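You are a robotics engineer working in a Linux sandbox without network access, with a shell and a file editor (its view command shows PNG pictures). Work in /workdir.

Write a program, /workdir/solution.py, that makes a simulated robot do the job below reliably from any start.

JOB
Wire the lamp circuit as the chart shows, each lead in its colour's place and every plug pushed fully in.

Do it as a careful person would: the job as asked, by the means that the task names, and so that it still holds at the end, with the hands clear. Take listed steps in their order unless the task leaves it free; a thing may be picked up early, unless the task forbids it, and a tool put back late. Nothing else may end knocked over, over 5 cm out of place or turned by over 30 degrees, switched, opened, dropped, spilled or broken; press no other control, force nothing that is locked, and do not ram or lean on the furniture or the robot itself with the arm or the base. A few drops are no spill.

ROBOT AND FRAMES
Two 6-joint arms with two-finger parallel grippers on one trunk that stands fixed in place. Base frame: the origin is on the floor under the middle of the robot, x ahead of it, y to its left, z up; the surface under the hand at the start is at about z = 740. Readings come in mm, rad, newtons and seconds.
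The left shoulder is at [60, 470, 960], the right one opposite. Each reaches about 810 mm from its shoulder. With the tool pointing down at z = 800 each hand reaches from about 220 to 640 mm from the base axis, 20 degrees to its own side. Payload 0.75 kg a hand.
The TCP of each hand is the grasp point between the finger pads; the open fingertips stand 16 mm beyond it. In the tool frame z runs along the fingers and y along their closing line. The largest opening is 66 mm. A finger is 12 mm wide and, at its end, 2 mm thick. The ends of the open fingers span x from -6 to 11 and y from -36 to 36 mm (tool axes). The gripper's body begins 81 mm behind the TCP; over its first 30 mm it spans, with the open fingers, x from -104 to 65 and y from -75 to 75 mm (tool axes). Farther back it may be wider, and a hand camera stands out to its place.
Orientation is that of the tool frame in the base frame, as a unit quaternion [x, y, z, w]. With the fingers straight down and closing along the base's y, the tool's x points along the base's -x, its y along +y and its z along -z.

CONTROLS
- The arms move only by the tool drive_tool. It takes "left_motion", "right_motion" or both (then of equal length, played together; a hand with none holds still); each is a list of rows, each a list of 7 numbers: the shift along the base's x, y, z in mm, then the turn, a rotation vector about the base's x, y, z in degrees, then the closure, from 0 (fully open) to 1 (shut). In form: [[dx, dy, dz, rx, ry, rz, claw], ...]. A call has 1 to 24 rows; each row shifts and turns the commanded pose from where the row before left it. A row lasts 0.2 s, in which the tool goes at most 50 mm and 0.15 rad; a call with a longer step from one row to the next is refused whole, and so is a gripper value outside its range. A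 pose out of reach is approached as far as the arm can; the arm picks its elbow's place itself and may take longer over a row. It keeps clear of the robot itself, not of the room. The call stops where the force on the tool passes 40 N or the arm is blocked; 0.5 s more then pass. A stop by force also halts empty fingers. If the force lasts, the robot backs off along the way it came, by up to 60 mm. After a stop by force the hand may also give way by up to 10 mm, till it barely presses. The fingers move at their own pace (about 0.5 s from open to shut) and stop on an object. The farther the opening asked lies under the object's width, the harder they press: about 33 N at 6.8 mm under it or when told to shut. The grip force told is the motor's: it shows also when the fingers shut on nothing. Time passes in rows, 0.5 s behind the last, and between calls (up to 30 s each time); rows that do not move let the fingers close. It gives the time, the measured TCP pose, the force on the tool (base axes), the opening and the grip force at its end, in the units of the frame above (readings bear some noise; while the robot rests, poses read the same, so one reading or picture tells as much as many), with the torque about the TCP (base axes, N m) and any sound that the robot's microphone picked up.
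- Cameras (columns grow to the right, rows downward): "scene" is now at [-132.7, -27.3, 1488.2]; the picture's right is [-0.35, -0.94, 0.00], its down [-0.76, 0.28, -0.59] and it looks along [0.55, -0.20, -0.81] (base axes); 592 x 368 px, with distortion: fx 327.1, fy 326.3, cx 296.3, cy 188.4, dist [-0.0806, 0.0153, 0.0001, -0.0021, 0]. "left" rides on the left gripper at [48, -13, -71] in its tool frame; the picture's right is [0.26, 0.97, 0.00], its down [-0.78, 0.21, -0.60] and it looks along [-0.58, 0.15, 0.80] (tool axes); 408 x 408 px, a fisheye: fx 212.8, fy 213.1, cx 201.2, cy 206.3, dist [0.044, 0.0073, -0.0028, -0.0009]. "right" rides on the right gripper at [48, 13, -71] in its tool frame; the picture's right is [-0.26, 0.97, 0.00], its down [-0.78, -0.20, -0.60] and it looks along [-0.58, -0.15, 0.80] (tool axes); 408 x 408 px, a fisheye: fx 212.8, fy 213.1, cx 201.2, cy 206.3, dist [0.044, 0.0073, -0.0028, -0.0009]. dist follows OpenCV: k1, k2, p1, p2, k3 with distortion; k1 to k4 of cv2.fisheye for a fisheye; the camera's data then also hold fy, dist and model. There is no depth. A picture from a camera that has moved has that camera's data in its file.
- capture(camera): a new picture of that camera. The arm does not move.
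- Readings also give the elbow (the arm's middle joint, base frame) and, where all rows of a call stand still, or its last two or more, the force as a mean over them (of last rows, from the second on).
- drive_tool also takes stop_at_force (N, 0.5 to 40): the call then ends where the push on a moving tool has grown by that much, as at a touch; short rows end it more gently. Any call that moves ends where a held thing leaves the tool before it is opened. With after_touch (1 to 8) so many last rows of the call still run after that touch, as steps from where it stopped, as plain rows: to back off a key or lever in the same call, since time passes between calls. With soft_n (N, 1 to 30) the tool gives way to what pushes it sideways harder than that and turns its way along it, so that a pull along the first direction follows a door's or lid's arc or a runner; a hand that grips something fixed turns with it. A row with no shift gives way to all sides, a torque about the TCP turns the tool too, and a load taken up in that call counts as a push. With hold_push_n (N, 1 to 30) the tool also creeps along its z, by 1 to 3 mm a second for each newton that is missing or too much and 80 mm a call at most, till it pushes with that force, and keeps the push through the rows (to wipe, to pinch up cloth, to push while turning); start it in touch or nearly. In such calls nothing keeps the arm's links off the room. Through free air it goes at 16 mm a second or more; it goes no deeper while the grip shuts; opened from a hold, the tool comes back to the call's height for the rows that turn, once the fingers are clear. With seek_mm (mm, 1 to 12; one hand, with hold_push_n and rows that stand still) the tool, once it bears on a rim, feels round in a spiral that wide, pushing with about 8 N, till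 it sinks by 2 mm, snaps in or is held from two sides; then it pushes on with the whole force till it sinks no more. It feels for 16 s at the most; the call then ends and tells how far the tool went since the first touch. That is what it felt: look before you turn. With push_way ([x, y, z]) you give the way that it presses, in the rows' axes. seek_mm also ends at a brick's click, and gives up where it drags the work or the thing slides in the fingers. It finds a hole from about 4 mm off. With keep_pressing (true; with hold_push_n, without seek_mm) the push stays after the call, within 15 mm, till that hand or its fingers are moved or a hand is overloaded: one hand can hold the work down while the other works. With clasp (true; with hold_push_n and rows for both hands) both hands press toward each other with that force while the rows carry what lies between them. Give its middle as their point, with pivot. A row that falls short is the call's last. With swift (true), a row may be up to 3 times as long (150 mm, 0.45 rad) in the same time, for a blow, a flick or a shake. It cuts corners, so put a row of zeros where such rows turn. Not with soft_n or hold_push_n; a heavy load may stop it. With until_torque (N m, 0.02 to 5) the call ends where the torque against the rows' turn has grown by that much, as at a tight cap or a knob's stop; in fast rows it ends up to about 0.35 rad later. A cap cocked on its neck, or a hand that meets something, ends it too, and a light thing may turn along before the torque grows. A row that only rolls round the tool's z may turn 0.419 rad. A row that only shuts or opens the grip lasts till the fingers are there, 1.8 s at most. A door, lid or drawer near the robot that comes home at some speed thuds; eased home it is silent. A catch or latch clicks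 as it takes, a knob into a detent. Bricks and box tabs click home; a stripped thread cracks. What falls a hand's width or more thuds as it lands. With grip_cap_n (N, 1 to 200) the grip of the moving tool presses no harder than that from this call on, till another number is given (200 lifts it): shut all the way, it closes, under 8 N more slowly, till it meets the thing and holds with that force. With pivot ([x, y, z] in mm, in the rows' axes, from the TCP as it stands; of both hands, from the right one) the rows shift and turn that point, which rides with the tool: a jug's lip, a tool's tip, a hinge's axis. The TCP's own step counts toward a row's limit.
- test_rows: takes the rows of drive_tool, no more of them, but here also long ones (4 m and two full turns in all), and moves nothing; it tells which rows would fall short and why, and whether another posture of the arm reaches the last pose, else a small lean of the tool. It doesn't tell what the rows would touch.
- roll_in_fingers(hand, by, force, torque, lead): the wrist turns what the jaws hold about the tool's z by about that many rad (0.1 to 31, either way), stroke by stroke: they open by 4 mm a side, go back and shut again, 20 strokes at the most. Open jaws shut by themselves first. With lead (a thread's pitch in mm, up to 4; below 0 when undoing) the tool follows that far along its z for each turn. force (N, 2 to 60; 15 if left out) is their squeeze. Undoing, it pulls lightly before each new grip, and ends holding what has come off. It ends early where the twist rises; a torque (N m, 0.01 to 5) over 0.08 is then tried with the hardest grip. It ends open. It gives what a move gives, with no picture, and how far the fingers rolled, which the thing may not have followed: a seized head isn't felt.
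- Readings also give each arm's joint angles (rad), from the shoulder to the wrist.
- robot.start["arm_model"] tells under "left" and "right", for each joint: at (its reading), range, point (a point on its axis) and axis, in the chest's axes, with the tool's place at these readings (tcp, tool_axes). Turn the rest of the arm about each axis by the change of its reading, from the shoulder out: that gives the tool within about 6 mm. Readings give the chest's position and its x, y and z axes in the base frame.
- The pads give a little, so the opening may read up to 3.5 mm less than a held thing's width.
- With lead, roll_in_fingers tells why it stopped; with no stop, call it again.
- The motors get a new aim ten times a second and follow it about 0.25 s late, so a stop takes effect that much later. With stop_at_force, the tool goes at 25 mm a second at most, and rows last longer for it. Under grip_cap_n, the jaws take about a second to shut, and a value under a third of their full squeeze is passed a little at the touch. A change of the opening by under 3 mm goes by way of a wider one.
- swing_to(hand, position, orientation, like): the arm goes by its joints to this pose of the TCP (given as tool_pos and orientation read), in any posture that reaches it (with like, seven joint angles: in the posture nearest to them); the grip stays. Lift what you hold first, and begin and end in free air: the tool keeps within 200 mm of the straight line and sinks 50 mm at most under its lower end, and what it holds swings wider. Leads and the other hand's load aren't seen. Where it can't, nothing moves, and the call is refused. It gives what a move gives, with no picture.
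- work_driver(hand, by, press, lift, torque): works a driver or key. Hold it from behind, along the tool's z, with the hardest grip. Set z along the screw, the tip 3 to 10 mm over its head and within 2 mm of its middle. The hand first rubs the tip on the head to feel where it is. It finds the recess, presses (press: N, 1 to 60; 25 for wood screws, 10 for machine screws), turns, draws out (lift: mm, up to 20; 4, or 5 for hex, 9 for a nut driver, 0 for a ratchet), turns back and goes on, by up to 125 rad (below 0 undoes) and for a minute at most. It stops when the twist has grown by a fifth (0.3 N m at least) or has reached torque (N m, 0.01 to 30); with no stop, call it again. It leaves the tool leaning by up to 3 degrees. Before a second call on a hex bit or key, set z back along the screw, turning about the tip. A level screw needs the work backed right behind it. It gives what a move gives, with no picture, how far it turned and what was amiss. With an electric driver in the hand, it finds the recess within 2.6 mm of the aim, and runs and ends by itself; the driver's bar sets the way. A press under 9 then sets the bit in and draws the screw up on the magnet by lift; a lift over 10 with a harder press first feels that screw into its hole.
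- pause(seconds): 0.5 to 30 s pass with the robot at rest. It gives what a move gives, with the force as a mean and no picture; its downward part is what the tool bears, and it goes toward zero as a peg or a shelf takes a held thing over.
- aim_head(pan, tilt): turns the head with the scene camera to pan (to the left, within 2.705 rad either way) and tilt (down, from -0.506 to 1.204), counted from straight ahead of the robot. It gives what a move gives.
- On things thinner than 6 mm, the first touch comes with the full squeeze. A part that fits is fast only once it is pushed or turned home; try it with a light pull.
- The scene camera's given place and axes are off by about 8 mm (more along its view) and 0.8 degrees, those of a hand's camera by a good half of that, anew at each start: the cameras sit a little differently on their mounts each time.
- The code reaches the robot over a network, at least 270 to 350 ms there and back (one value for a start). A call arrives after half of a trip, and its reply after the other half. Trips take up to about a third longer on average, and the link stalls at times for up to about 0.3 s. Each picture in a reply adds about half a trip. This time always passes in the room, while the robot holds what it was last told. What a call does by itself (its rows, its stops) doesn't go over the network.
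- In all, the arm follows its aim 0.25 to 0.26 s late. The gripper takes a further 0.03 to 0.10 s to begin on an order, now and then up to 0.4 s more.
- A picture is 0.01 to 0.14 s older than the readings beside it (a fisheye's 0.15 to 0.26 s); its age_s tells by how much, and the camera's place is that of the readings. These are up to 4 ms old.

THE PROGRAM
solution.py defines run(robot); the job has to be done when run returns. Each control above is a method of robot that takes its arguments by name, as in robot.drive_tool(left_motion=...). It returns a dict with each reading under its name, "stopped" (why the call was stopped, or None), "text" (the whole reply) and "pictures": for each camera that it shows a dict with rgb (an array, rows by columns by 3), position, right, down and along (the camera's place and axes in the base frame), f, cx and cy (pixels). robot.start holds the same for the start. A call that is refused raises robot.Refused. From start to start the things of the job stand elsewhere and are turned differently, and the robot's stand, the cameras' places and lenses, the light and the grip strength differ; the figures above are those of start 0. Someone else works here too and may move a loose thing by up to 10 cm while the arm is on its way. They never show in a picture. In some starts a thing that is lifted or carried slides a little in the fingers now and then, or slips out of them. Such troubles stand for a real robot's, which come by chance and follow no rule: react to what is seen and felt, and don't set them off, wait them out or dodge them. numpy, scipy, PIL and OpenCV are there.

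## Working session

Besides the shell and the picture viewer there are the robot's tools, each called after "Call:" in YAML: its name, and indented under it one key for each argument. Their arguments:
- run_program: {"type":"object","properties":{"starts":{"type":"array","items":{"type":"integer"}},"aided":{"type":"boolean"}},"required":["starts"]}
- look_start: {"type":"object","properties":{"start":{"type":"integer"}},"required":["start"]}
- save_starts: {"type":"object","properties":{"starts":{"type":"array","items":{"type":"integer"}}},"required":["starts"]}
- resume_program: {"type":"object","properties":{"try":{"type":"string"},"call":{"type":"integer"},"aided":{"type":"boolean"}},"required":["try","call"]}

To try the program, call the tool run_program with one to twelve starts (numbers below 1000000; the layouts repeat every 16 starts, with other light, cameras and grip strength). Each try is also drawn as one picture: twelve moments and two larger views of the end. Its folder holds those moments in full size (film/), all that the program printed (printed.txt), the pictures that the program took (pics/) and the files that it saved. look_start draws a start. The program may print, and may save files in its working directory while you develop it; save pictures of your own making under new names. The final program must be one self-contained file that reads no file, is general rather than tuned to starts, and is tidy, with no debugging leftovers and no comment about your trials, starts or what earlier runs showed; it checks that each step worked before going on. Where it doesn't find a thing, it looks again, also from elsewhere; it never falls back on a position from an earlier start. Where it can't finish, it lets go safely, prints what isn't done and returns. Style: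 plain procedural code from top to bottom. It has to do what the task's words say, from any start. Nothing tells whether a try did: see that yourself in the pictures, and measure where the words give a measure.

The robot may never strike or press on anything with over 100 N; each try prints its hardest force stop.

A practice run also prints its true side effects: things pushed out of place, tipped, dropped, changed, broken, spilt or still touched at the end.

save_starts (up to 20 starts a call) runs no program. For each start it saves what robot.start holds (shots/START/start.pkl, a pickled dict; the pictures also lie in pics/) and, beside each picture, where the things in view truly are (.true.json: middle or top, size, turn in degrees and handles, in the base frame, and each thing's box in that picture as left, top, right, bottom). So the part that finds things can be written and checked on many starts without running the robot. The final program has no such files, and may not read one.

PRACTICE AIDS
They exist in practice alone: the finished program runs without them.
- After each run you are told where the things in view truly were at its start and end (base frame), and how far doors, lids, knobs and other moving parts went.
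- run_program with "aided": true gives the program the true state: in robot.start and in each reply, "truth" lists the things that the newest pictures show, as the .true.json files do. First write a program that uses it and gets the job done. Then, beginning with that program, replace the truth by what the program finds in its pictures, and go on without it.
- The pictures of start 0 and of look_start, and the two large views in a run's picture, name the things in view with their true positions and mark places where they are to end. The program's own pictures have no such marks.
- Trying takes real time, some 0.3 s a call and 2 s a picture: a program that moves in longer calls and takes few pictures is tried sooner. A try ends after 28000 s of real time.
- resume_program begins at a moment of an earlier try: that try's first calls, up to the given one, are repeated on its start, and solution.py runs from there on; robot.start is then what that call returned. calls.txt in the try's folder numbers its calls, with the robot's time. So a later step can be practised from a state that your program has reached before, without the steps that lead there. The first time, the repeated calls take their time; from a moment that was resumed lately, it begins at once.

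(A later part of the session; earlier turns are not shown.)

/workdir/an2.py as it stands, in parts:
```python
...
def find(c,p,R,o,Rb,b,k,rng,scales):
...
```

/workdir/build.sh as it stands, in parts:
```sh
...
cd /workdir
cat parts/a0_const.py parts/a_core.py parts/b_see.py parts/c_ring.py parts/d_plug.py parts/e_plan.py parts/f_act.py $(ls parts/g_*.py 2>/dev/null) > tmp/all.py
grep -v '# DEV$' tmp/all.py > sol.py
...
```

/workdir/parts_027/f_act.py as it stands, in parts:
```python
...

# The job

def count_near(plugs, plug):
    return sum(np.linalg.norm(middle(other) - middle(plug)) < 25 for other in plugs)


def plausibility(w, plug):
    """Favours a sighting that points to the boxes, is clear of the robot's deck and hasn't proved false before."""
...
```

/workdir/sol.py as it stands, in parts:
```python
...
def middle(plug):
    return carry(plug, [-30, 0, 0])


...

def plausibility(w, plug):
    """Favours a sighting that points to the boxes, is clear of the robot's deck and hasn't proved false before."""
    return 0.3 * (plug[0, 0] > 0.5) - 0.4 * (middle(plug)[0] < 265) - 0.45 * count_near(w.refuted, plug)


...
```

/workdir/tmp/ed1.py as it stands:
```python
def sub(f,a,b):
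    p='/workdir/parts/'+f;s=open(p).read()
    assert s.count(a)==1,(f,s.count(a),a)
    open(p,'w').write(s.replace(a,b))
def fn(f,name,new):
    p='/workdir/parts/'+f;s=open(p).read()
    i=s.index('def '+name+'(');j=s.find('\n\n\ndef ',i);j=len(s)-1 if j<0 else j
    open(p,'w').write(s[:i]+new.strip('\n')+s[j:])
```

Call:
run_program:
  starts: [178,179,181,183,184,186,187,188,189,190,191,192]

```text
start 178: the program ran to its end; ended at 75 s after 34 calls; force stops 0; side effects: none; picture: runs/028_start178/film.png
truly, at the start (base frame, mm): red test lead middle [399.0, 180.0, 743.0]; red banana plug middle [482.0, 253.0, 746.0], turned -94.0 degrees; red banana plug middle [469.0, 94.0, 746.0], turned -94.0 degrees; yellow test lead middle [360.0, 173.0, 742.0]; yellow banana plug middle [457.0, 311.0, 746.0], turned -84.0 degrees; yellow banana plug middle [484.0, 58.0, 746.0], turned -84.0 degrees; blue test lead middle [379.0, -108.0, 743.0]; blue banana plug middle [476.0, -54.0, 746.0], turned -107.0 degrees; blue banana plug middle [429.0, -207.0, 746.0], turned -107.0 degrees; black test lead middle [334.0, -122.0, 742.0]; black banana plug middle [443.0, 6.0, 746.0], turned -89.0 degrees; black banana plug middle [447.0, -248.0, 746.0], turned -89.0 degrees; ammeter middle [600.0, -50.0, 802.0], turned -90.0 degrees; battery supply middle [600.0, 105.0, 795.0], turned -90.0 degrees; switch box middle [591.0, 254.0, 780.0], turned -87.0 degrees; lamp box middle [592.0, -190.0, 800.0], turned -91.0 degrees
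truly, at the end (base frame, mm): red test lead middle [399.0, 180.0, 743.0]; red banana plug middle [482.0, 253.0, 746.0], turned -94.0 degrees; red banana plug middle [469.0, 94.0, 746.0], turned -94.0 degrees; yellow test lead middle [360.0, 173.0, 742.0]; yellow banana plug middle [457.0, 311.0, 746.0], turned -84.0 degrees; yellow banana plug middle [484.0, 58.0, 746.0], turned -84.0 degrees; blue test lead middle [379.0, -108.0, 743.0]; blue banana plug middle [476.0, -54.0, 746.0], turned -107.0 degrees; blue banana plug middle [429.0, -207.0, 746.0], turned -107.0 degrees; black test lead middle [334.0, -122.0, 742.0]; black banana plug middle [443.0, 6.0, 746.0], turned -89.0 degrees; black banana plug middle [447.0, -248.0, 746.0], turned -89.0 degrees; red t-shirt middle [606.0, -519.0, 774.0]; switch box middle [591.0, 254.0, 780.0], turned -87.0 degrees
Traceback (most recent call last):
  File "solution.py", line 1557, in run
    try: _run(_Rec(robot))
         ~~~~^^^^^^^^^^^^^
  File "solution.py", line 1521, in run
    wire_up(w)
    ~~~~~~~^^^
  File "solution.py", line 1511, in wire_up
    next_plug(w, scene)
    ~~~~~~~~~^^^^^^^^^^
  File "solution.py", line 1469, in next_plug
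    jobs = scene.jobs = loose_plugs(w, scene)
                        ~~~~~~~~~~~^^^^^^^^^^
  File "solution.py", line 1401, in loose_plugs
    spots = [(score + plausibility(w, plug), plug)
                      ~~~~~~~~~~~~^^^^^^^^^
  File "solution.py", line 1392, in plausibility
    return 0.3 * (plug[0, 0] > 0.5) - 0.4 * (middle(plug)[0] < 265) - 0.45 * count_near(w.refuted, plug)
                                                                             ^^^^^^^^^^
NameError: name 'count_near' is not defined

cpu 12

start 179: the program ran to its end; ended at 77 s after 36 calls; force stops 0; side effects: none; picture: runs/028_start179/film.png
truly, at the start (base frame, mm): red test lead middle [278.0, 92.0, 743.0]; red banana plug middle [367.0, 158.0, 746.0], turned -100.0 degrees; red banana plug middle [340.0, 0.0, 746.0], turned -100.0 degrees; yellow test lead middle [253.0, 68.0, 742.0]; yellow banana plug middle [348.0, 207.0, 746.0], turned -83.0 degrees; yellow banana plug middle [378.0, -45.0, 746.0], turned -83.0 degrees; blue test lead middle [288.0, -233.0, 743.0]; blue banana plug middle [367.0, -155.0, 746.0], turned -91.0 degrees; blue banana plug middle [363.0, -315.0, 746.0], turned -91.0 degrees; black test lead middle [261.0, -259.0, 742.0]; black banana plug middle [362.0, -123.0, 746.0], turned -86.0 degrees; black banana plug middle [381.0, -377.0, 746.0], turned -86.0 degrees; battery supply middle [500.0, 5.0, 795.0], turned -90.0 degrees; switch box middle [496.0, 155.0, 780.0], turned -92.0 degrees; ammeter middle [493.0, -151.0, 802.0], turned -94.0 degrees; lamp box middle [500.0, -292.0, 800.0], turned -90.0 degrees
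truly, at the end (base frame, mm): red test lead middle [278.0, 92.0, 743.0]; red banana plug middle [367.0, 158.0, 746.0], turned -100.0 degrees; red banana plug middle [340.0, 0.0, 746.0], turned -100.0 degrees; yellow test lead middle [253.0, 68.0, 742.0]; yellow banana plug middle [348.0, 207.0, 746.0], turned -83.0 degrees; yellow banana plug middle [378.0, -45.0, 746.0], turned -83.0 degrees; blue test lead middle [288.0, -233.0, 743.0]; blue banana plug middle [367.0, -155.0, 746.0], turned -91.0 degrees; blue banana plug middle [363.0, -315.0, 746.0], turned -91.0 degrees; black test lead middle [261.0, -259.0, 742.0]; black banana plug middle [362.0, -123.0, 746.0], turned -86.0 degrees; black banana plug middle [381.0, -377.0, 746.0], turned -86.0 degrees; lamp box middle [500.0, -292.0, 800.0], turned -90.0 degrees; red t-shirt middle [506.0, -619.0, 774.0]; ammeter middle [493.0, -151.0, 802.0], turned -94.0 degrees; switch box middle [496.0, 155.0, 780.0], turned -92.0 degrees
Traceback (most recent call last):
  File "solution.py", line 1557, in run
    try: _run(_Rec(robot))
         ~~~~^^^^^^^^^^^^^
  File "solution.py", line 1521, in run
    wire_up(w)
    ~~~~~~~^^^
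  File "solution.py", line 1511, in wire_up
    next_plug(w, scene)
    ~~~~~~~~~^^^^^^^^^^
  File "solution.py", line 1469, in next_plug
    jobs = scene.jobs = loose_plugs(w, scene)
                        ~~~~~~~~~~~^^^^^^^^^^
  File "solution.py", line 1401, in loose_plugs
    spots = [(score + plausibility(w, plug), plug)
                      ~~~~~~~~~~~~^^^^^^^^^
  File "solution.py", line 1392, in plausibility
    return 0.3 * (plug[0, 0] > 0.5) - 0.4 * (middle(plug)[0] < 265) - 0.45 * count_near(w.refuted, plug)
                                                                             ^^^^^^^^^^
NameError: name 'count_near' is not defined

cpu 12

start 181: the program ran to its end; ended at 79 s after 36 calls; force stops 0; side effects: none; picture: runs/028_start181/film.png
truly, at the start (base frame, mm): red test lead middle [318.0, 212.0, 743.0]; red banana plug middle [396.0, 291.0, 746.0], turned -90.0 degrees; red banana plug middle [395.0, 131.0, 746.0], turned -90.0 degrees; yellow test lead middle [314.0, 215.0, 742.0]; yellow banana plug middle [417.0, 349.0, 746.0], turned -86.0 degrees; yellow banana plug middle [433.0, 95.0, 746.0], turned -86.0 degrees; blue test lead middle [333.0, -104.0, 743.0]; blue banana plug middle [393.0, -11.0, 746.0], turned -79.0 degrees; blue banana plug middle [424.0, -168.0, 746.0], turned -79.0 degrees; black test lead middle [274.0, -81.0, 742.0]; black banana plug middle [402.0, 28.0, 746.0], turned -98.0 degrees; black banana plug middle [365.0, -223.0, 746.0], turned -98.0 degrees; switch box middle [539.0, 297.0, 780.0], turned -89.0 degrees; battery supply middle [550.0, 155.0, 795.0], turned -90.0 degrees; ammeter middle [550.0, 0.0, 802.0], turned -90.0 degrees; lamp box middle [537.0, -135.0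, 800.0], turned -89.0 degrees
truly, at the end (base frame, mm): red test lead middle [318.0, 212.0, 743.0]; red banana plug middle [396.0, 291.0, 746.0], turned -90.0 degrees; red banana plug middle [395.0, 131.0, 746.0], turned -90.0 degrees; yellow test lead middle [314.0, 215.0, 742.0]; yellow banana plug middle [417.0, 349.0, 746.0], turned -86.0 degrees; yellow banana plug middle [433.0, 95.0, 746.0], turned -86.0 degrees; blue test lead middle [333.0, -104.0, 743.0]; blue banana plug middle [393.0, -11.0, 746.0], turned -79.0 degrees; blue banana plug middle [424.0, -168.0, 746.0], turned -79.0 degrees; black test lead middle [274.0, -81.0, 742.0]; black banana plug middle [402.0, 28.0, 746.0], turned -98.0 degrees; black banana plug middle [365.0, -223.0, 746.0], turned -98.0 degrees; red t-shirt middle [556.0, -469.0, 774.0]; switch box middle [539.0, 297.0, 780.0], turned -89.0 degrees; battery supply middle [550.0, 155.0, 795.0], turned -90.0 degrees
Traceback (most recent call last):
  File "solution.py", line 1557, in run
    try: _run(_Rec(robot))
         ~~~~^^^^^^^^^^^^^
  File "solution.py", line 1521, in run
    wire_up(w)
    ~~~~~~~^^^
  File "solution.py", line 1511, in wire_up
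    next_plug(w, scene)
    ~~~~~~~~~^^^^^^^^^^
  File "solution.py", line 1469, in next_plug
    jobs = scene.jobs = loose_plugs(w, scene)
                        ~~~~~~~~~~~^^^^^^^^^^
  File "solution.py", line 1401, in loose_plugs
    spots = [(score + plausibility(w, plug), plug)
                      ~~~~~~~~~~~~^^^^^^^^^
  File "solution.py", line 1392, in plausibility
    return 0.3 * (plug[0, 0] > 0.5) - 0.4 * (middle(plug)[0] < 265) - 0.45 * count_near(w.refuted, plug)
                                                                             ^^^^^^^^^^
NameError: name 'count_near' is not defined

cpu 14

start 183: the program ran to its end; ended at 73 s after 34 calls; force stops 0; side effects: none; picture: runs/028_start183/film.png
truly, at the start (base frame, mm): red test lead middle [303.0, 95.0, 743.0]; red banana plug middle [382.0, 173.0, 746.0], turned -92.0 degrees; red banana plug middle [378.0, 13.0, 746.0], turned -92.0 degrees; yellow test lead middle [270.0, 102.0, 742.0]; yellow banana plug middle [386.0, 225.0, 746.0], turned -92.0 degrees; yellow banana plug middle [377.0, -29.0, 746.0], turned -92.0 degrees; blue test lead middle [207.0, -214.0, 745.0]; blue banana plug middle [283.0, -132.0, 746.0], turned -88.0 degrees; blue banana plug middle [284.0, -292.0, 746.0], turned -88.0 degrees; black test lead middle [252.0, -201.0, 742.0]; black banana plug middle [365.0, -76.0, 746.0], turned -91.0 degrees; black banana plug middle [360.0, -330.0, 746.0], turned -91.0 degrees; battery supply middle [500.0, 5.0, 795.0], turned -90.0 degrees; switch box middle [487.0, 150.0, 780.0], turned -90.0 degrees; ammeter middle [500.0, -150.0, 802.0], turned -90.0 degrees; lamp box middle [500.0, -292.0, 800.0], turned -90.0 degrees
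truly, at the end (base frame, mm): red test lead middle [303.0, 95.0, 743.0]; red banana plug middle [382.0, 173.0, 746.0], turned -92.0 degrees; red banana plug middle [378.0, 13.0, 746.0], turned -92.0 degrees; yellow test lead middle [270.0, 102.0, 742.0]; yellow banana plug middle [386.0, 225.0, 746.0], turned -92.0 degrees; yellow banana plug middle [377.0, -29.0, 746.0], turned -92.0 degrees; blue test lead middle [207.0, -214.0, 745.0]; blue banana plug middle [283.0, -132.0, 746.0], turned -88.0 degrees; blue banana plug middle [284.0, -292.0, 746.0], turned -88.0 degrees; black test lead middle [252.0, -201.0, 742.0]; black banana plug middle [365.0, -76.0, 746.0], turned -91.0 degrees; black banana plug middle [360.0, -330.0, 746.0], turned -91.0 degrees; lamp box middle [500.0, -292.0, 800.0], turned -90.0 degrees; red t-shirt middle [506.0, -619.0, 774.0]; switch box middle [487.0, 150.0, 780.0], turned -90.0 degrees; ammeter middle [500.0, -150.0, 802.0], turned -90.0 degrees
Traceback (most recent call last):
  File "solution.py", line 1557, in run
    try: _run(_Rec(robot))
         ~~~~^^^^^^^^^^^^^
  File "solution.py", line 1521, in run
    wire_up(w)
    ~~~~~~~^^^
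  File "solution.py", line 1511, in wire_up
    next_plug(w, scene)
    ~~~~~~~~~^^^^^^^^^^
  File "solution.py", line 1469, in next_plug
    jobs = scene.jobs = loose_plugs(w, scene)
                        ~~~~~~~~~~~^^^^^^^^^^
  File "solution.py", line 1401, in loose_plugs
    spots = [(score + plausibility(w, plug), plug)
                      ~~~~~~~~~~~~^^^^^^^^^
  File "solution.py", line 1392, in plausibility
    return 0.3 * (plug[0, 0] > 0.5) - 0.4 * (middle(plug)[0] < 265) - 0.45 * count_near(w.refuted, plug)
                                                                             ^^^^^^^^^^
NameError: name 'count_near' is not defined

cpu 12

start 184: the program ran to its end; ended at 66 s after 32 calls; force stops 0; side effects: none; picture: runs/028_start184/film.png
truly, at the start (base frame, mm): red test lead middle [351.0, 202.0, 743.0]; red banana plug middle [412.0, 295.0, 746.0], turned -79.0 degrees; red banana plug middle [442.0, 138.0, 746.0], turned -79.0 degrees; yellow test lead middle [327.0, 188.0, 742.0]; yellow banana plug middle [410.0, 335.0, 746.0], turned -78.0 degrees; yellow banana plug middle [462.0, 86.0, 746.0], turned -78.0 degrees; blue test lead middle [368.0, -74.0, 743.0]; blue banana plug middle [455.0, -5.0, 746.0], turned -97.0 degrees; blue banana plug middle [434.0, -163.0, 746.0], turned -97.0 degrees; black test lead middle [314.0, -99.0, 742.0]; black banana plug middle [413.0, 37.0, 746.0], turned -85.0 degrees; black banana plug middle [436.0, -216.0, 746.0], turned -85.0 degrees; ammeter middle [588.0, 0.0, 802.0], turned -91.0 degrees; lamp box middle [600.0, -142.0, 800.0], turned -90.0 degrees; battery supply middle [600.0, 155.0, 795.0], turned -90.0 degrees; switch box middle [596.0, 297.0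, 780.0], turned -85.0 degrees
truly, at the end (base frame, mm): red test lead middle [351.0, 202.0, 743.0]; red banana plug middle [412.0, 295.0, 746.0], turned -79.0 degrees; red banana plug middle [442.0, 138.0, 746.0], turned -79.0 degrees; yellow test lead middle [327.0, 188.0, 742.0]; yellow banana plug middle [410.0, 335.0, 746.0], turned -78.0 degrees; yellow banana plug middle [462.0, 86.0, 746.0], turned -78.0 degrees; blue test lead middle [368.0, -74.0, 743.0]; blue banana plug middle [455.0, -5.0, 746.0], turned -97.0 degrees; blue banana plug middle [434.0, -163.0, 746.0], turned -97.0 degrees; black test lead middle [314.0, -99.0, 742.0]; black banana plug middle [413.0, 37.0, 746.0], turned -85.0 degrees; black banana plug middle [436.0, -216.0, 746.0], turned -85.0 degrees; red t-shirt middle [606.0, -469.0, 774.0]; switch box middle [596.0, 297.0, 780.0], turned -85.0 degrees
Traceback (most recent call last):
  File "solution.py", line 1557, in run
    try: _run(_Rec(robot))
         ~~~~^^^^^^^^^^^^^
  File "solution.py", line 1521, in run
    wire_up(w)
    ~~~~~~~^^^
  File "solution.py", line 1511, in wire_up
    next_plug(w, scene)
    ~~~~~~~~~^^^^^^^^^^
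  File "solution.py", line 1469, in next_plug
    jobs = scene.jobs = loose_plugs(w, scene)
                        ~~~~~~~~~~~^^^^^^^^^^
  File "solution.py", line 1401, in loose_plugs
    spots = [(score + plausibility(w, plug), plug)
                      ~~~~~~~~~~~~^^^^^^^^^
  File "solution.py", line 1392, in plausibility
    return 0.3 * (plug[0, 0] > 0.5) - 0.4 * (middle(plug)[0] < 265) - 0.45 * count_near(w.refuted, plug)
                                                                             ^^^^^^^^^^
NameError: name 'count_near' is not defined

cpu 11

start 186: the program ran to its end; ended at 74 s after 34 calls; force stops 0; side effects: none; picture: runs/028_start186/film.png
truly, at the start (base frame, mm): red test lead middle [381.0, 106.0, 743.0]; red banana plug middle [445.0, 196.0, 746.0], turned -81.0 degrees; red banana plug middle [469.0, 38.0, 746.0], turned -81.0 degrees; yellow test lead middle [348.0, 106.0, 742.0]; yellow banana plug middle [456.0, 236.0, 746.0], turned -89.0 degrees; yellow banana plug middle [463.0, -18.0, 746.0], turned -89.0 degrees; blue test lead middle [355.0, -171.0, 743.0]; blue banana plug middle [447.0, -109.0, 746.0], turned -103.0 degrees; blue banana plug middle [412.0, -266.0, 746.0], turned -103.0 degrees; black test lead middle [348.0, -189.0, 742.0]; black banana plug middle [467.0, -69.0, 746.0], turned -94.0 degrees; black banana plug middle [450.0, -322.0, 746.0], turned -94.0 degrees; ammeter middle [585.0, -93.0, 802.0], turned -90.0 degrees; switch box middle [597.0, 201.0, 780.0], turned -92.0 degrees; lamp box middle [600.0, -242.0, 800.0], turned -90.0 degrees; battery supply middle [600.0, 55.0, 795.0], turned -90.0 degrees
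truly, at the end (base frame, mm): red test lead middle [381.0, 106.0, 743.0]; red banana plug middle [445.0, 196.0, 746.0], turned -81.0 degrees; red banana plug middle [469.0, 38.0, 746.0], turned -81.0 degrees; yellow test lead middle [348.0, 106.0, 742.0]; yellow banana plug middle [456.0, 236.0, 746.0], turned -89.0 degrees; yellow banana plug middle [463.0, -18.0, 746.0], turned -89.0 degrees; blue test lead middle [355.0, -171.0, 743.0]; blue banana plug middle [447.0, -109.0, 746.0], turned -103.0 degrees; blue banana plug middle [412.0, -266.0, 746.0], turned -103.0 degrees; black test lead middle [348.0, -189.0, 742.0]; black banana plug middle [467.0, -69.0, 746.0], turned -94.0 degrees; black banana plug middle [450.0, -322.0, 746.0], turned -94.0 degrees; red t-shirt middle [606.0, -569.0, 774.0]; lamp box middle [600.0, -242.0, 800.0], turned -90.0 degrees; switch box middle [597.0, 201.0, 780.0], turned -92.0 degrees
Traceback (most recent call last):
  File "solution.py", line 1557, in run
    try: _run(_Rec(robot))
         ~~~~^^^^^^^^^^^^^
  File "solution.py", line 1521, in run
    wire_up(w)
    ~~~~~~~^^^
  File "solution.py", line 1511, in wire_up
    next_plug(w, scene)
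    ~~~~~~~~~^^^^^^^^^^
  File "solution.py", line 1469, in next_plug
    jobs = scene.jobs = loose_plugs(w, scene)
                        ~~~~~~~~~~~^^^^^^^^^^
  File "solution.py", line 1401, in loose_plugs
    spots = [(score + plausibility(w, plug), plug)
                      ~~~~~~~~~~~~^^^^^^^^^
  File "solution.py", line 1392, in plausibility
    return 0.3 * (plug[0, 0] > 0.5) - 0.4 * (middle(plug)[0] < 265) - 0.45 * count_near(w.refuted, plug)
                                                                             ^^^^^^^^^^
NameError: name 'count_near' is not defined

cpu 11

start 187: the program ran to its end; ended at 71 s after 34 calls; force stops 0; side effects: none; picture: runs/028_start187/film.png
truly, at the start (base frame, mm): red test lead middle [288.0, 239.0, 743.0]; red banana plug middle [360.0, 323.0, 746.0], turned -87.0 degrees; red banana plug middle [368.0, 163.0, 746.0], turned -87.0 degrees; yellow test lead middle [238.0, 261.0, 742.0]; yellow banana plug middle [360.0, 378.0, 746.0], turned -95.0 degrees; yellow banana plug middle [339.0, 125.0, 746.0], turned -95.0 degrees; blue test lead middle [237.0, 4.0, 743.0]; blue banana plug middle [314.0, 78.0, 746.0], turned -94.0 degrees; blue banana plug middle [314.0, -80.0, 746.0], turned -94.0 degrees; black test lead middle [255.0, -78.0, 743.0]; black banana plug middle [382.0, 34.0, 746.0], turned -97.0 degrees; black banana plug middle [350.0, -219.0, 746.0], turned -97.0 degrees; ammeter middle [499.0, -4.0, 802.0], turned -89.0 degrees; lamp box middle [496.0, -154.0, 800.0], turned -96.0 degrees; battery supply middle [490.0, 162.0, 795.0], turned -87.0 degrees; switch box middle [489.0, 302.0, 780.0], turned -86.0 degrees
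truly, at the end (base frame, mm): red test lead middle [288.0, 239.0, 743.0]; red banana plug middle [360.0, 323.0, 746.0], turned -87.0 degrees; red banana plug middle [368.0, 163.0, 746.0], turned -87.0 degrees; yellow test lead middle [238.0, 261.0, 742.0]; yellow banana plug middle [360.0, 378.0, 746.0], turned -95.0 degrees; yellow banana plug middle [339.0, 125.0, 746.0], turned -95.0 degrees; blue test lead middle [237.0, 4.0, 743.0]; blue banana plug middle [314.0, 78.0, 746.0], turned -94.0 degrees; blue banana plug middle [314.0, -80.0, 746.0], turned -94.0 degrees; black test lead middle [255.0, -78.0, 743.0]; black banana plug middle [382.0, 34.0, 746.0], turned -97.0 degrees; black banana plug middle [350.0, -219.0, 746.0], turned -97.0 degrees; red t-shirt middle [506.0, -469.0, 774.0]; switch box middle [489.0, 302.0, 780.0], turned -86.0 degrees; battery supply middle [490.0, 162.0, 795.0], turned -87.0 degrees; lamp box middle [496.0, -154.0, 800.0], turned -96.0 degrees
Traceback (most recent call last):
  File "solution.py", line 1557, in run
    try: _run(_Rec(robot))
         ~~~~^^^^^^^^^^^^^
  File "solution.py", line 1521, in run
    wire_up(w)
    ~~~~~~~^^^
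  File "solution.py", line 1511, in wire_up
    next_plug(w, scene)
    ~~~~~~~~~^^^^^^^^^^
  File "solution.py", line 1469, in next_plug
    jobs = scene.jobs = loose_plugs(w, scene)
                        ~~~~~~~~~~~^^^^^^^^^^
  File "solution.py", line 1401, in loose_plugs
    spots = [(score + plausibility(w, plug), plug)
                      ~~~~~~~~~~~~^^^^^^^^^
  File "solution.py", line 1392, in plausibility
    return 0.3 * (plug[0, 0] > 0.5) - 0.4 * (middle(plug)[0] < 265) - 0.45 * count_near(w.refuted, plug)
                                                                             ^^^^^^^^^^
NameError: name 'count_near' is not defined

cpu 10

start 188: the program ran to its end; ended at 70 s after 32 calls; force stops 0; side effects: none; picture: runs/028_start188/film.png
truly, at the start (base frame, mm): red test lead middle [301.0, 260.0, 743.0]; red banana plug middle [374.0, 343.0, 746.0], turned -87.0 degrees; red banana plug middle [382.0, 183.0, 746.0], turned -87.0 degrees; yellow test lead middle [283.0, 249.0, 742.0]; yellow banana plug middle [391.0, 379.0, 746.0], turned -88.0 degrees; yellow banana plug middle [398.0, 125.0, 746.0], turned -88.0 degrees; blue test lead middle [327.0, -14.0, 743.0]; blue banana plug middle [392.0, 57.0, 746.0], turned -99.0 degrees; blue banana plug middle [417.0, -85.0, 746.0], turned -86.0 degrees; black test lead middle [305.0, -41.0, 742.0]; black banana plug middle [411.0, 93.0, 746.0], turned -82.0 degrees; black banana plug middle [425.0, -161.0, 746.0], turned -90.0 degrees; ammeter middle [549.0, 46.0, 802.0], turned -91.0 degrees; lamp box middle [536.0, -93.0, 800.0], turned -88.0 degrees; battery supply middle [550.0, 205.0, 795.0], turned -90.0 degrees; switch box middle [543.0, 345.0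, 780.0], turned -86.0 degrees
truly, at the end (base frame, mm): red test lead middle [301.0, 260.0, 743.0]; red banana plug middle [374.0, 343.0, 746.0], turned -87.0 degrees; red banana plug middle [382.0, 183.0, 746.0], turned -87.0 degrees; yellow test lead middle [283.0, 249.0, 742.0]; yellow banana plug middle [391.0, 379.0, 746.0], turned -88.0 degrees; yellow banana plug middle [398.0, 125.0, 746.0], turned -88.0 degrees; blue test lead middle [327.0, -14.0, 743.0]; blue banana plug middle [392.0, 57.0, 746.0], turned -99.0 degrees; blue banana plug middle [417.0, -85.0, 746.0], turned -86.0 degrees; black test lead middle [305.0, -41.0, 742.0]; black banana plug middle [411.0, 93.0, 746.0], turned -82.0 degrees; black banana plug middle [425.0, -161.0, 746.0], turned -90.0 degrees; switch box middle [543.0, 345.0, 780.0], turned -86.0 degrees; red t-shirt middle [556.0, -419.0, 774.0]; battery supply middle [550.0, 205.0, 795.0], turned -90.0 degrees
Traceback (most recent call last):
  File "solution.py", line 1557, in run
    try: _run(_Rec(robot))
         ~~~~^^^^^^^^^^^^^
  File "solution.py", line 1521, in run
    wire_up(w)
    ~~~~~~~^^^
  File "solution.py", line 1511, in wire_up
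    next_plug(w, scene)
    ~~~~~~~~~^^^^^^^^^^
  File "solution.py", line 1469, in next_plug
    jobs = scene.jobs = loose_plugs(w, scene)
                        ~~~~~~~~~~~^^^^^^^^^^
  File "solution.py", line 1401, in loose_plugs
    spots = [(score + plausibility(w, plug), plug)
                      ~~~~~~~~~~~~^^^^^^^^^
  File "solution.py", line 1392, in plausibility
    return 0.3 * (plug[0, 0] > 0.5) - 0.4 * (middle(plug)[0] < 265) - 0.45 * count_near(w.refuted, plug)
                                                                             ^^^^^^^^^^
NameError: name 'count_near' is not defined

cpu 12

start 189: the program ran to its end; ended at 76 s after 36 calls; force stops 0; side effects: none; picture: runs/028_start189/film.png
truly, at the start (base frame, mm): red test lead middle [266.0, 144.0, 743.0]; red banana plug middle [371.0, 181.0, 746.0], turned -117.0 degrees; red banana plug middle [298.0, 38.0, 746.0], turned -117.0 degrees; yellow test lead middle [229.0, 120.0, 742.0]; yellow banana plug middle [337.0, 249.0, 746.0], turned -89.0 degrees; yellow banana plug middle [342.0, -5.0, 746.0], turned -89.0 degrees; blue test lead middle [294.0, -186.0, 743.0]; blue banana plug middle [353.0, -93.0, 746.0], turned -79.0 degrees; blue banana plug middle [385.0, -249.0, 746.0], turned -79.0 degrees; black test lead middle [263.0, -148.0, 742.0]; black banana plug middle [394.0, -41.0, 746.0], turned -100.0 degrees; black banana plug middle [350.0, -292.0, 746.0], turned -100.0 degrees; switch box middle [486.0, 192.0, 780.0], turned -92.0 degrees; battery supply middle [500.0, 55.0, 795.0], turned -90.0 degrees; ammeter middle [500.0, -100.0, 802.0], turned -90.0 degrees; lamp box middle [500.0, -242.0, 800.0], turned -90.0 degrees
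truly, at the end (base frame, mm): red test lead middle [266.0, 144.0, 743.0]; red banana plug middle [371.0, 181.0, 746.0], turned -117.0 degrees; red banana plug middle [298.0, 38.0, 746.0], turned -117.0 degrees; yellow test lead middle [229.0, 120.0, 742.0]; yellow banana plug middle [337.0, 249.0, 746.0], turned -89.0 degrees; yellow banana plug middle [342.0, -5.0, 746.0], turned -89.0 degrees; blue test lead middle [294.0, -186.0, 743.0]; blue banana plug middle [353.0, -93.0, 746.0], turned -79.0 degrees; blue banana plug middle [385.0, -249.0, 746.0], turned -79.0 degrees; black test lead middle [263.0, -148.0, 742.0]; black banana plug middle [394.0, -41.0, 746.0], turned -100.0 degrees; black banana plug middle [350.0, -292.0, 746.0], turned -100.0 degrees; red t-shirt middle [506.0, -569.0, 774.0]; lamp box middle [500.0, -242.0, 800.0], turned -90.0 degrees; switch box middle [486.0, 192.0, 780.0], turned -92.0 degrees
Traceback (most recent call last):
  File "solution.py", line 1557, in run
    try: _run(_Rec(robot))
         ~~~~^^^^^^^^^^^^^
  File "solution.py", line 1521, in run
    wire_up(w)
    ~~~~~~~^^^
  File "solution.py", line 1511, in wire_up
    next_plug(w, scene)
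    ~~~~~~~~~^^^^^^^^^^
  File "solution.py", line 1469, in next_plug
    jobs = scene.jobs = loose_plugs(w, scene)
                        ~~~~~~~~~~~^^^^^^^^^^
  File "solution.py", line 1401, in loose_plugs
    spots = [(score + plausibility(w, plug), plug)
                      ~~~~~~~~~~~~^^^^^^^^^
  File "solution.py", line 1392, in plausibility
    return 0.3 * (plug[0, 0] > 0.5) - 0.4 * (middle(plug)[0] < 265) - 0.45 * count_near(w.refuted, plug)
                                                                             ^^^^^^^^^^
NameError: name 'count_near' is not defined

cpu 13

start 190: the program ran to its end; ended at 73 s after 34 calls; force stops 0; side effects: none; picture: runs/028_start190/film.png
truly, at the start (base frame, mm): red test lead middle [318.0, 22.0, 745.0]; red banana plug middle [325.0, 125.0, 746.0], turned -54.0 degrees; red banana plug middle [429.0, 22.0, 746.0], turned -45.0 degrees; yellow test lead middle [322.0, 97.0, 742.0]; yellow banana plug middle [435.0, 221.0, 746.0], turned -91.0 degrees; yellow banana plug middle [430.0, -33.0, 746.0], turned -91.0 degrees; blue test lead middle [312.0, -244.0, 743.0]; blue banana plug middle [382.0, -162.0, 746.0], turned -85.0 degrees; blue banana plug middle [396.0, -321.0, 746.0], turned -85.0 degrees; black test lead middle [250.0, -161.0, 742.0]; black banana plug middle [400.0, -84.0, 746.0], turned -112.0 degrees; black banana plug middle [307.0, -320.0, 746.0], turned -112.0 degrees; switch box middle [550.0, 147.0, 780.0], turned -90.0 degrees; battery supply middle [550.0, 5.0, 795.0], turned -90.0 degrees; ammeter middle [546.0, -147.0, 802.0], turned -88.0 degrees; lamp box middle [550.0, -292.0, 800.0], turned -90.0 degrees
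truly, at the end (base frame, mm): red test lead middle [318.0, 22.0, 745.0]; red banana plug middle [325.0, 125.0, 746.0], turned -54.0 degrees; red banana plug middle [429.0, 22.0, 746.0], turned -45.0 degrees; yellow test lead middle [322.0, 97.0, 742.0]; yellow banana plug middle [435.0, 221.0, 746.0], turned -91.0 degrees; yellow banana plug middle [430.0, -33.0, 746.0], turned -91.0 degrees; blue test lead middle [312.0, -244.0, 743.0]; blue banana plug middle [382.0, -162.0, 746.0], turned -85.0 degrees; blue banana plug middle [396.0, -321.0, 746.0], turned -85.0 degrees; black test lead middle [250.0, -161.0, 742.0]; black banana plug middle [400.0, -84.0, 746.0], turned -112.0 degrees; black banana plug middle [307.0, -320.0, 746.0], turned -112.0 degrees; lamp box middle [550.0, -292.0, 800.0], turned -90.0 degrees; red t-shirt middle [556.0, -619.0, 774.0]; ammeter middle [546.0, -147.0, 802.0], turned -88.0 degrees; switch box middle [550.0, 147.0, 780.0], turned -90.0 degrees
Traceback (most recent call last):
  File "solution.py", line 1557, in run
    try: _run(_Rec(robot))
         ~~~~^^^^^^^^^^^^^
  File "solution.py", line 1521, in run
    wire_up(w)
    ~~~~~~~^^^
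  File "solution.py", line 1511, in wire_up
    next_plug(w, scene)
    ~~~~~~~~~^^^^^^^^^^
  File "solution.py", line 1469, in next_plug
    jobs = scene.jobs = loose_plugs(w, scene)
                        ~~~~~~~~~~~^^^^^^^^^^
  File "solution.py", line 1401, in loose_plugs
    spots = [(score + plausibility(w, plug), plug)
                      ~~~~~~~~~~~~^^^^^^^^^
  File "solution.py", line 1392, in plausibility
    return 0.3 * (plug[0, 0] > 0.5) - 0.4 * (middle(plug)[0] < 265) - 0.45 * count_near(w.refuted, plug)
                                                                             ^^^^^^^^^^
NameError: name 'count_near' is not defined

cpu 12

start 191: the program ran to its end; ended at 78 s after 36 calls; force stops 0; side effects: none; picture: runs/028_start191/film.png
truly, at the start (base frame, mm): red test lead middle [257.0, 80.0, 743.0]; red banana plug middle [356.0, 129.0, 746.0], turned -110.0 degrees; red banana plug middle [302.0, -21.0, 746.0], turned -110.0 degrees; yellow test lead middle [222.0, 82.0, 742.0]; yellow banana plug middle [356.0, 185.0, 746.0], turned -101.0 degrees; yellow banana plug middle [306.0, -65.0, 746.0], turned -101.0 degrees; blue test lead middle [280.0, -242.0, 743.0]; blue banana plug middle [361.0, -167.0, 746.0], turned -94.0 degrees; blue banana plug middle [351.0, -326.0, 746.0], turned -94.0 degrees; black test lead middle [210.0, -236.0, 742.0]; black banana plug middle [334.0, -121.0, 746.0], turned -96.0 degrees; black banana plug middle [307.0, -374.0, 746.0], turned -96.0 degrees; switch box middle [500.0, 147.0, 780.0], turned -90.0 degrees; battery supply middle [500.0, 5.0, 795.0], turned -90.0 degrees; ammeter middle [493.0, -148.0, 802.0], turned -95.0 degrees; lamp box middle [494.0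, -299.0, 800.0], turned -96.0 degrees
truly, at the end (base frame, mm): red test lead middle [257.0, 80.0, 743.0]; red banana plug middle [356.0, 129.0, 746.0], turned -110.0 degrees; red banana plug middle [302.0, -21.0, 746.0], turned -110.0 degrees; yellow test lead middle [222.0, 82.0, 742.0]; yellow banana plug middle [356.0, 185.0, 746.0], turned -101.0 degrees; yellow banana plug middle [306.0, -65.0, 746.0], turned -101.0 degrees; blue test lead middle [280.0, -242.0, 743.0]; blue banana plug middle [361.0, -167.0, 746.0], turned -94.0 degrees; blue banana plug middle [351.0, -326.0, 746.0], turned -94.0 degrees; black test lead middle [210.0, -236.0, 742.0]; black banana plug middle [334.0, -121.0, 746.0], turned -96.0 degrees; black banana plug middle [307.0, -374.0, 746.0], turned -96.0 degrees; lamp box middle [494.0, -299.0, 800.0], turned -96.0 degrees; red t-shirt middle [506.0, -619.0, 774.0]; ammeter middle [493.0, -148.0, 802.0], turned -95.0 degrees; switch box middle [500.0, 147.0, 780.0], turned -90.0 degrees
Traceback (most recent call last):
  File "solution.py", line 1557, in run
    try: _run(_Rec(robot))
         ~~~~^^^^^^^^^^^^^
  File "solution.py", line 1521, in run
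    wire_up(w)
    ~~~~~~~^^^
  File "solution.py", line 1511, in wire_up
    next_plug(w, scene)
    ~~~~~~~~~^^^^^^^^^^
  File "solution.py", line 1469, in next_plug
    jobs = scene.jobs = loose_plugs(w, scene)
                        ~~~~~~~~~~~^^^^^^^^^^
  File "solution.py", line 1401, in loose_plugs
    spots = [(score + plausibility(w, plug), plug)
                      ~~~~~~~~~~~~^^^^^^^^^
  File "solution.py", line 1392, in plausibility
    return 0.3 * (plug[0, 0] > 0.5) - 0.4 * (middle(plug)[0] < 265) - 0.45 * count_near(w.refuted, plug)
                                                                             ^^^^^^^^^^
NameError: name 'count_near' is not defined

cpu 11

start 192: the program ran to its end; ended at 73 s after 34 calls; force stops 0; side effects: none; picture: runs/028_start192/film.png
truly, at the start (base frame, mm): red test lead middle [275.0, 137.0, 743.0]; red banana plug middle [364.0, 204.0, 746.0], turned -99.0 degrees; red banana plug middle [338.0, 46.0, 746.0], turned -99.0 degrees; yellow test lead middle [247.0, 108.0, 742.0]; yellow banana plug middle [356.0, 237.0, 746.0], turned -89.0 degrees; yellow banana plug middle [360.0, -17.0, 746.0], turned -89.0 degrees; blue test lead middle [277.0, -165.0, 743.0]; blue banana plug middle [374.0, -111.0, 746.0], turned -107.0 degrees; blue banana plug middle [326.0, -264.0, 746.0], turned -107.0 degrees; black test lead middle [266.0, -192.0, 742.0]; black banana plug middle [381.0, -68.0, 746.0], turned -92.0 degrees; black banana plug middle [373.0, -322.0, 746.0], turned -92.0 degrees; ammeter middle [500.0, -100.0, 802.0], turned -90.0 degrees; battery supply middle [493.0, 55.0, 795.0], turned -92.0 degrees; switch box middle [500.0, 197.0, 780.0], turned -90.0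 degrees; lamp box middle [500.0, -242.0, 800.0], turned -90.0 degrees
truly, at the end (base frame, mm): red test lead middle [275.0, 137.0, 743.0]; red banana plug middle [364.0, 204.0, 746.0], turned -99.0 degrees; red banana plug middle [338.0, 46.0, 746.0], turned -99.0 degrees; yellow test lead middle [247.0, 108.0, 742.0]; yellow banana plug middle [356.0, 237.0, 746.0], turned -89.0 degrees; yellow banana plug middle [360.0, -17.0, 746.0], turned -89.0 degrees; blue test lead middle [277.0, -165.0, 743.0]; blue banana plug middle [374.0, -111.0, 746.0], turned -107.0 degrees; blue banana plug middle [326.0, -264.0, 746.0], turned -107.0 degrees; black test lead middle [266.0, -192.0, 742.0]; black banana plug middle [381.0, -68.0, 746.0], turned -92.0 degrees; black banana plug middle [373.0, -322.0, 746.0], turned -92.0 degrees; red t-shirt middle [506.0, -569.0, 774.0]; lamp box middle [500.0, -242.0, 800.0], turned -90.0 degrees; switch box middle [500.0, 197.0, 780.0], turned -90.0 degrees; ammeter middle [500.0, -100.0, 802.0], turned -90.0 degrees
Traceback (most recent call last):
  File "solution.py", line 1557, in run
    try: _run(_Rec(robot))
         ~~~~^^^^^^^^^^^^^
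  File "solution.py", line 1521, in run
    wire_up(w)
    ~~~~~~~^^^
  File "solution.py", line 1511, in wire_up
    next_plug(w, scene)
    ~~~~~~~~~^^^^^^^^^^
  File "solution.py", line 1469, in next_plug
    jobs = scene.jobs = loose_plugs(w, scene)
                        ~~~~~~~~~~~^^^^^^^^^^
  File "solution.py", line 1401, in loose_plugs
    spots = [(score + plausibility(w, plug), plug)
                      ~~~~~~~~~~~~^^^^^^^^^
  File "solution.py", line 1392, in plausibility
    return 0.3 * (plug[0, 0] > 0.5) - 0.4 * (middle(plug)[0] < 265) - 0.45 * count_near(w.refuted, plug)
                                                                             ^^^^^^^^^^
NameError: name 'count_near' is not defined

cpu 13
```

```bash
cd /workdir/tmp; python3 - <<'E'
from ed1 import *
sub('f_act.py','''def plausibility(''','''# The job

def count_near(plugs, plug):
    return sum(np.linalg.norm(middle(other) - middle(plug)) < 25 for other in plugs)


def plausibility(''')
s=open('ed1.py').read().replace("s.find('\\n\\n\\ndef ',i)","s.find('\\n\\n\\n',i)")
open('ed1.py','w').write(s)
E
cat > undefined.py <<'E'
import sys, dis, builtins, types, importlib.util
for f in ('sol.py','solution.py'):
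    spec=importlib.util.spec_from_file_location('m','/workdir/'+f);m=importlib.util.module_from_spec(spec);spec.loader.exec_module(m)
    def walk(c):
        for i in dis.get_instructions(c):
            if i.opname=='LOAD_GLOBAL' and i.argval not in vars(m) and not hasattr(builtins,i.argval):print('UNDEFINED',f,c.co_name,i.argval)
        for k in c.co_consts:
            if isinstance(k,types.CodeType):walk(k)
    walk(compile(open('/workdir/'+f).read(),f,'exec'))
print('names checked')
E
cd ..; echo 'python3 tmp/undefined.py; python3 tmp/unused.py; awk "length>120" sol.py' >> build.sh; cat build.sh; ./build.sh; diff -r parts_027 parts | grep -v "^---" | cut -c1-140
```

```text
#!/bin/bash
cd /workdir
cat parts/a0_const.py parts/a_core.py parts/b_see.py parts/c_ring.py parts/d_plug.py parts/e_plan.py parts/f_act.py $(ls parts/g_*.py 2>/dev/null) > tmp/all.py
grep -v '# DEV$' tmp/all.py > sol.py
cat tmp/all.py parts/dev.py > solution.py
python3 -m py_compile solution.py sol.py
python3 tmp/undefined.py; python3 tmp/unused.py; awk "length>120" sol.py
names checked
unused top ['run']
attrs unread set()
diff -r parts_027/d_plug.py parts/d_plug.py
144a145,156
> def filled(view, colour, plugs, ring):
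>     """For each pose of a plug, how many more pixels within its outline have this colour than not, beside a ring."""
>     x, y = view.eye[:2, 3]
>     like = likeness(wood_tint(view, table_grid(x + np.arange(-100, 60, 4), y + np.arange(-100, 100, 4), TABLE)), colour)
>     votes, around = view.mask * (2 * like - 1), np.ones((len(plugs), *like.shape), np.float32)
>     cover(votes, view.camera, view.eye, ring)
>     for mask, plug in zip(around, plugs):
>         for sections in PLUG[1:]:
>             cover(mask, view.camera, view.eye, carry(plug, solid(sections)[::2]))
>     return ((1 - around) * votes).sum((1, 2))
> 
> 
diff -r parts_027/f_act.py parts/f_act.py
256,262c256
< def slipped(held, angles):
<     """Poses that a plug may have slid to in the fingers, tipped by one of these angles."""
<     return [held @ pose([slide - 34, 0, 0], turn([0, angle, 0])) @ pose([34, 0, 0])
<             for slide in (-6, 0, 6) for angle in angles]
< 
< 
< def see_held(arm, view, colour):
> def see_held(w, arm, view, job):
264,268c258,270
<     held, share = best_fit(view, arm.mount, colour, [arm.taken], HELD_SPREAD)
<     note('held', held=held, before=arm.held, share=share, colour=colour)  # DEV
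<     tipped = slipped(arm.taken, (-0.75, -0.5))
<     rival = best_fit(view, arm.mount, colour, tipped, HELD_SPREAD)[1] if share < 0.6 else 0
<     if share > max(0.35, rival - 0.1) and near(held, arm.taken, 10, 0.11):
>     held, share = fit_plug(view.camera, arm.mount, view.mask, job.colour, arm.taken, HELD_SPREAD)
>     note('held', held=held, before=arm.held, share=share, colour=job.colour)  # DEV
>     steady = share > 0.35 and near(held, arm.taken, 10, 0.11)
>     if steady and share > 0.6:
>         return held
>     guesses = [centred(held)] + [arm.taken @ pose([slide - 34, 0, 0], turn([0, angle, 0])) @ pose([34, 0, 0])
>                                  for slide in (-6, 0, 6) for angle in (0, -0.25, -0.5, -0.75)]
>     fits = [(held, share)] + [fit_plug(view.camera, arm.mount, view.mask, job.colour, guess, HELD_SPREAD)
>                               for guess in guesses]
>     ring = carry(socket_pose(w.state, job.socket), solid([(0, 9, 9)]))
>     areas = filled(view, job.colour, [tool(arm) @ fit[0] for fit in fits], ring)
>     merits = areas * [1 + 0.4 * fit[1] for fit in fits]
>     if steady and merits.max() < 1.08 * merits[0]:
270,271c272
<     guesses = tipped + slipped(arm.taken, (-0.25, 0)) + [centred(held)]
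<     held, share = best_fit(view, arm.mount, colour, guesses, HELD_SPREAD)
>     held, share = fits[merits.argmax()]
274c275
<     return held if share > 0.5 else None
>     return held if share > 0.4 else None
316c317
<         held = see_held(arm, view, job.colour) if holds(arm) else None
>         held = see_held(w, arm, view, job) if holds(arm) else None
342c343
<             held = see_held(arm, view, job.colour)
>             held = see_held(w, arm, view, job)
379a381,383
>     if not went_in:
>         arm.nearer = np.clip(arm.nearer + 0.7 * (depth - 3.5), 0, 3)
>         note('late', nearer=arm.nearer)  # DEV
471,472c475,478
<     for widest in (12, 6, 2, 10, 6, 0, 16, 4):
<         way, aside = stage(w, arm, job, widest), likeliest_aside(misses)
>     for widest in (12, 6, 2, 10, 0, 16):
>         # Going on along the line of sight to a pin that is nearer than it looks also brings it lower.
>         lower = np.array([0, 0.6 * arm.nearer])
>         way, aside = stage(w, arm, job, widest), likeliest_aside([miss + lower for miss in misses])
480,486c486,487
<             frame = socket_pose(w.state, socket)
<             # A pin that meets the box late has left the line of sight too soon, and so has come in too high.
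<             late = np.clip((tip(arm) - frame[:3, 3]) @ frame[:3, 0] - 3, 0, 4 - arm.nearer)
<             note('late', late=late)  # DEV
<             misses.append(arrived + [0, 0.6 * late])
<             arm.nearer += late
<             drive(w, arm, [shifted(arm.aim, -frame[:3, 0] * 30)])
>             misses.append(arrived - lower)
>             drive(w, arm, [shifted(arm.aim, -socket_pose(w.state, socket)[:3, 0] * 30)])
```

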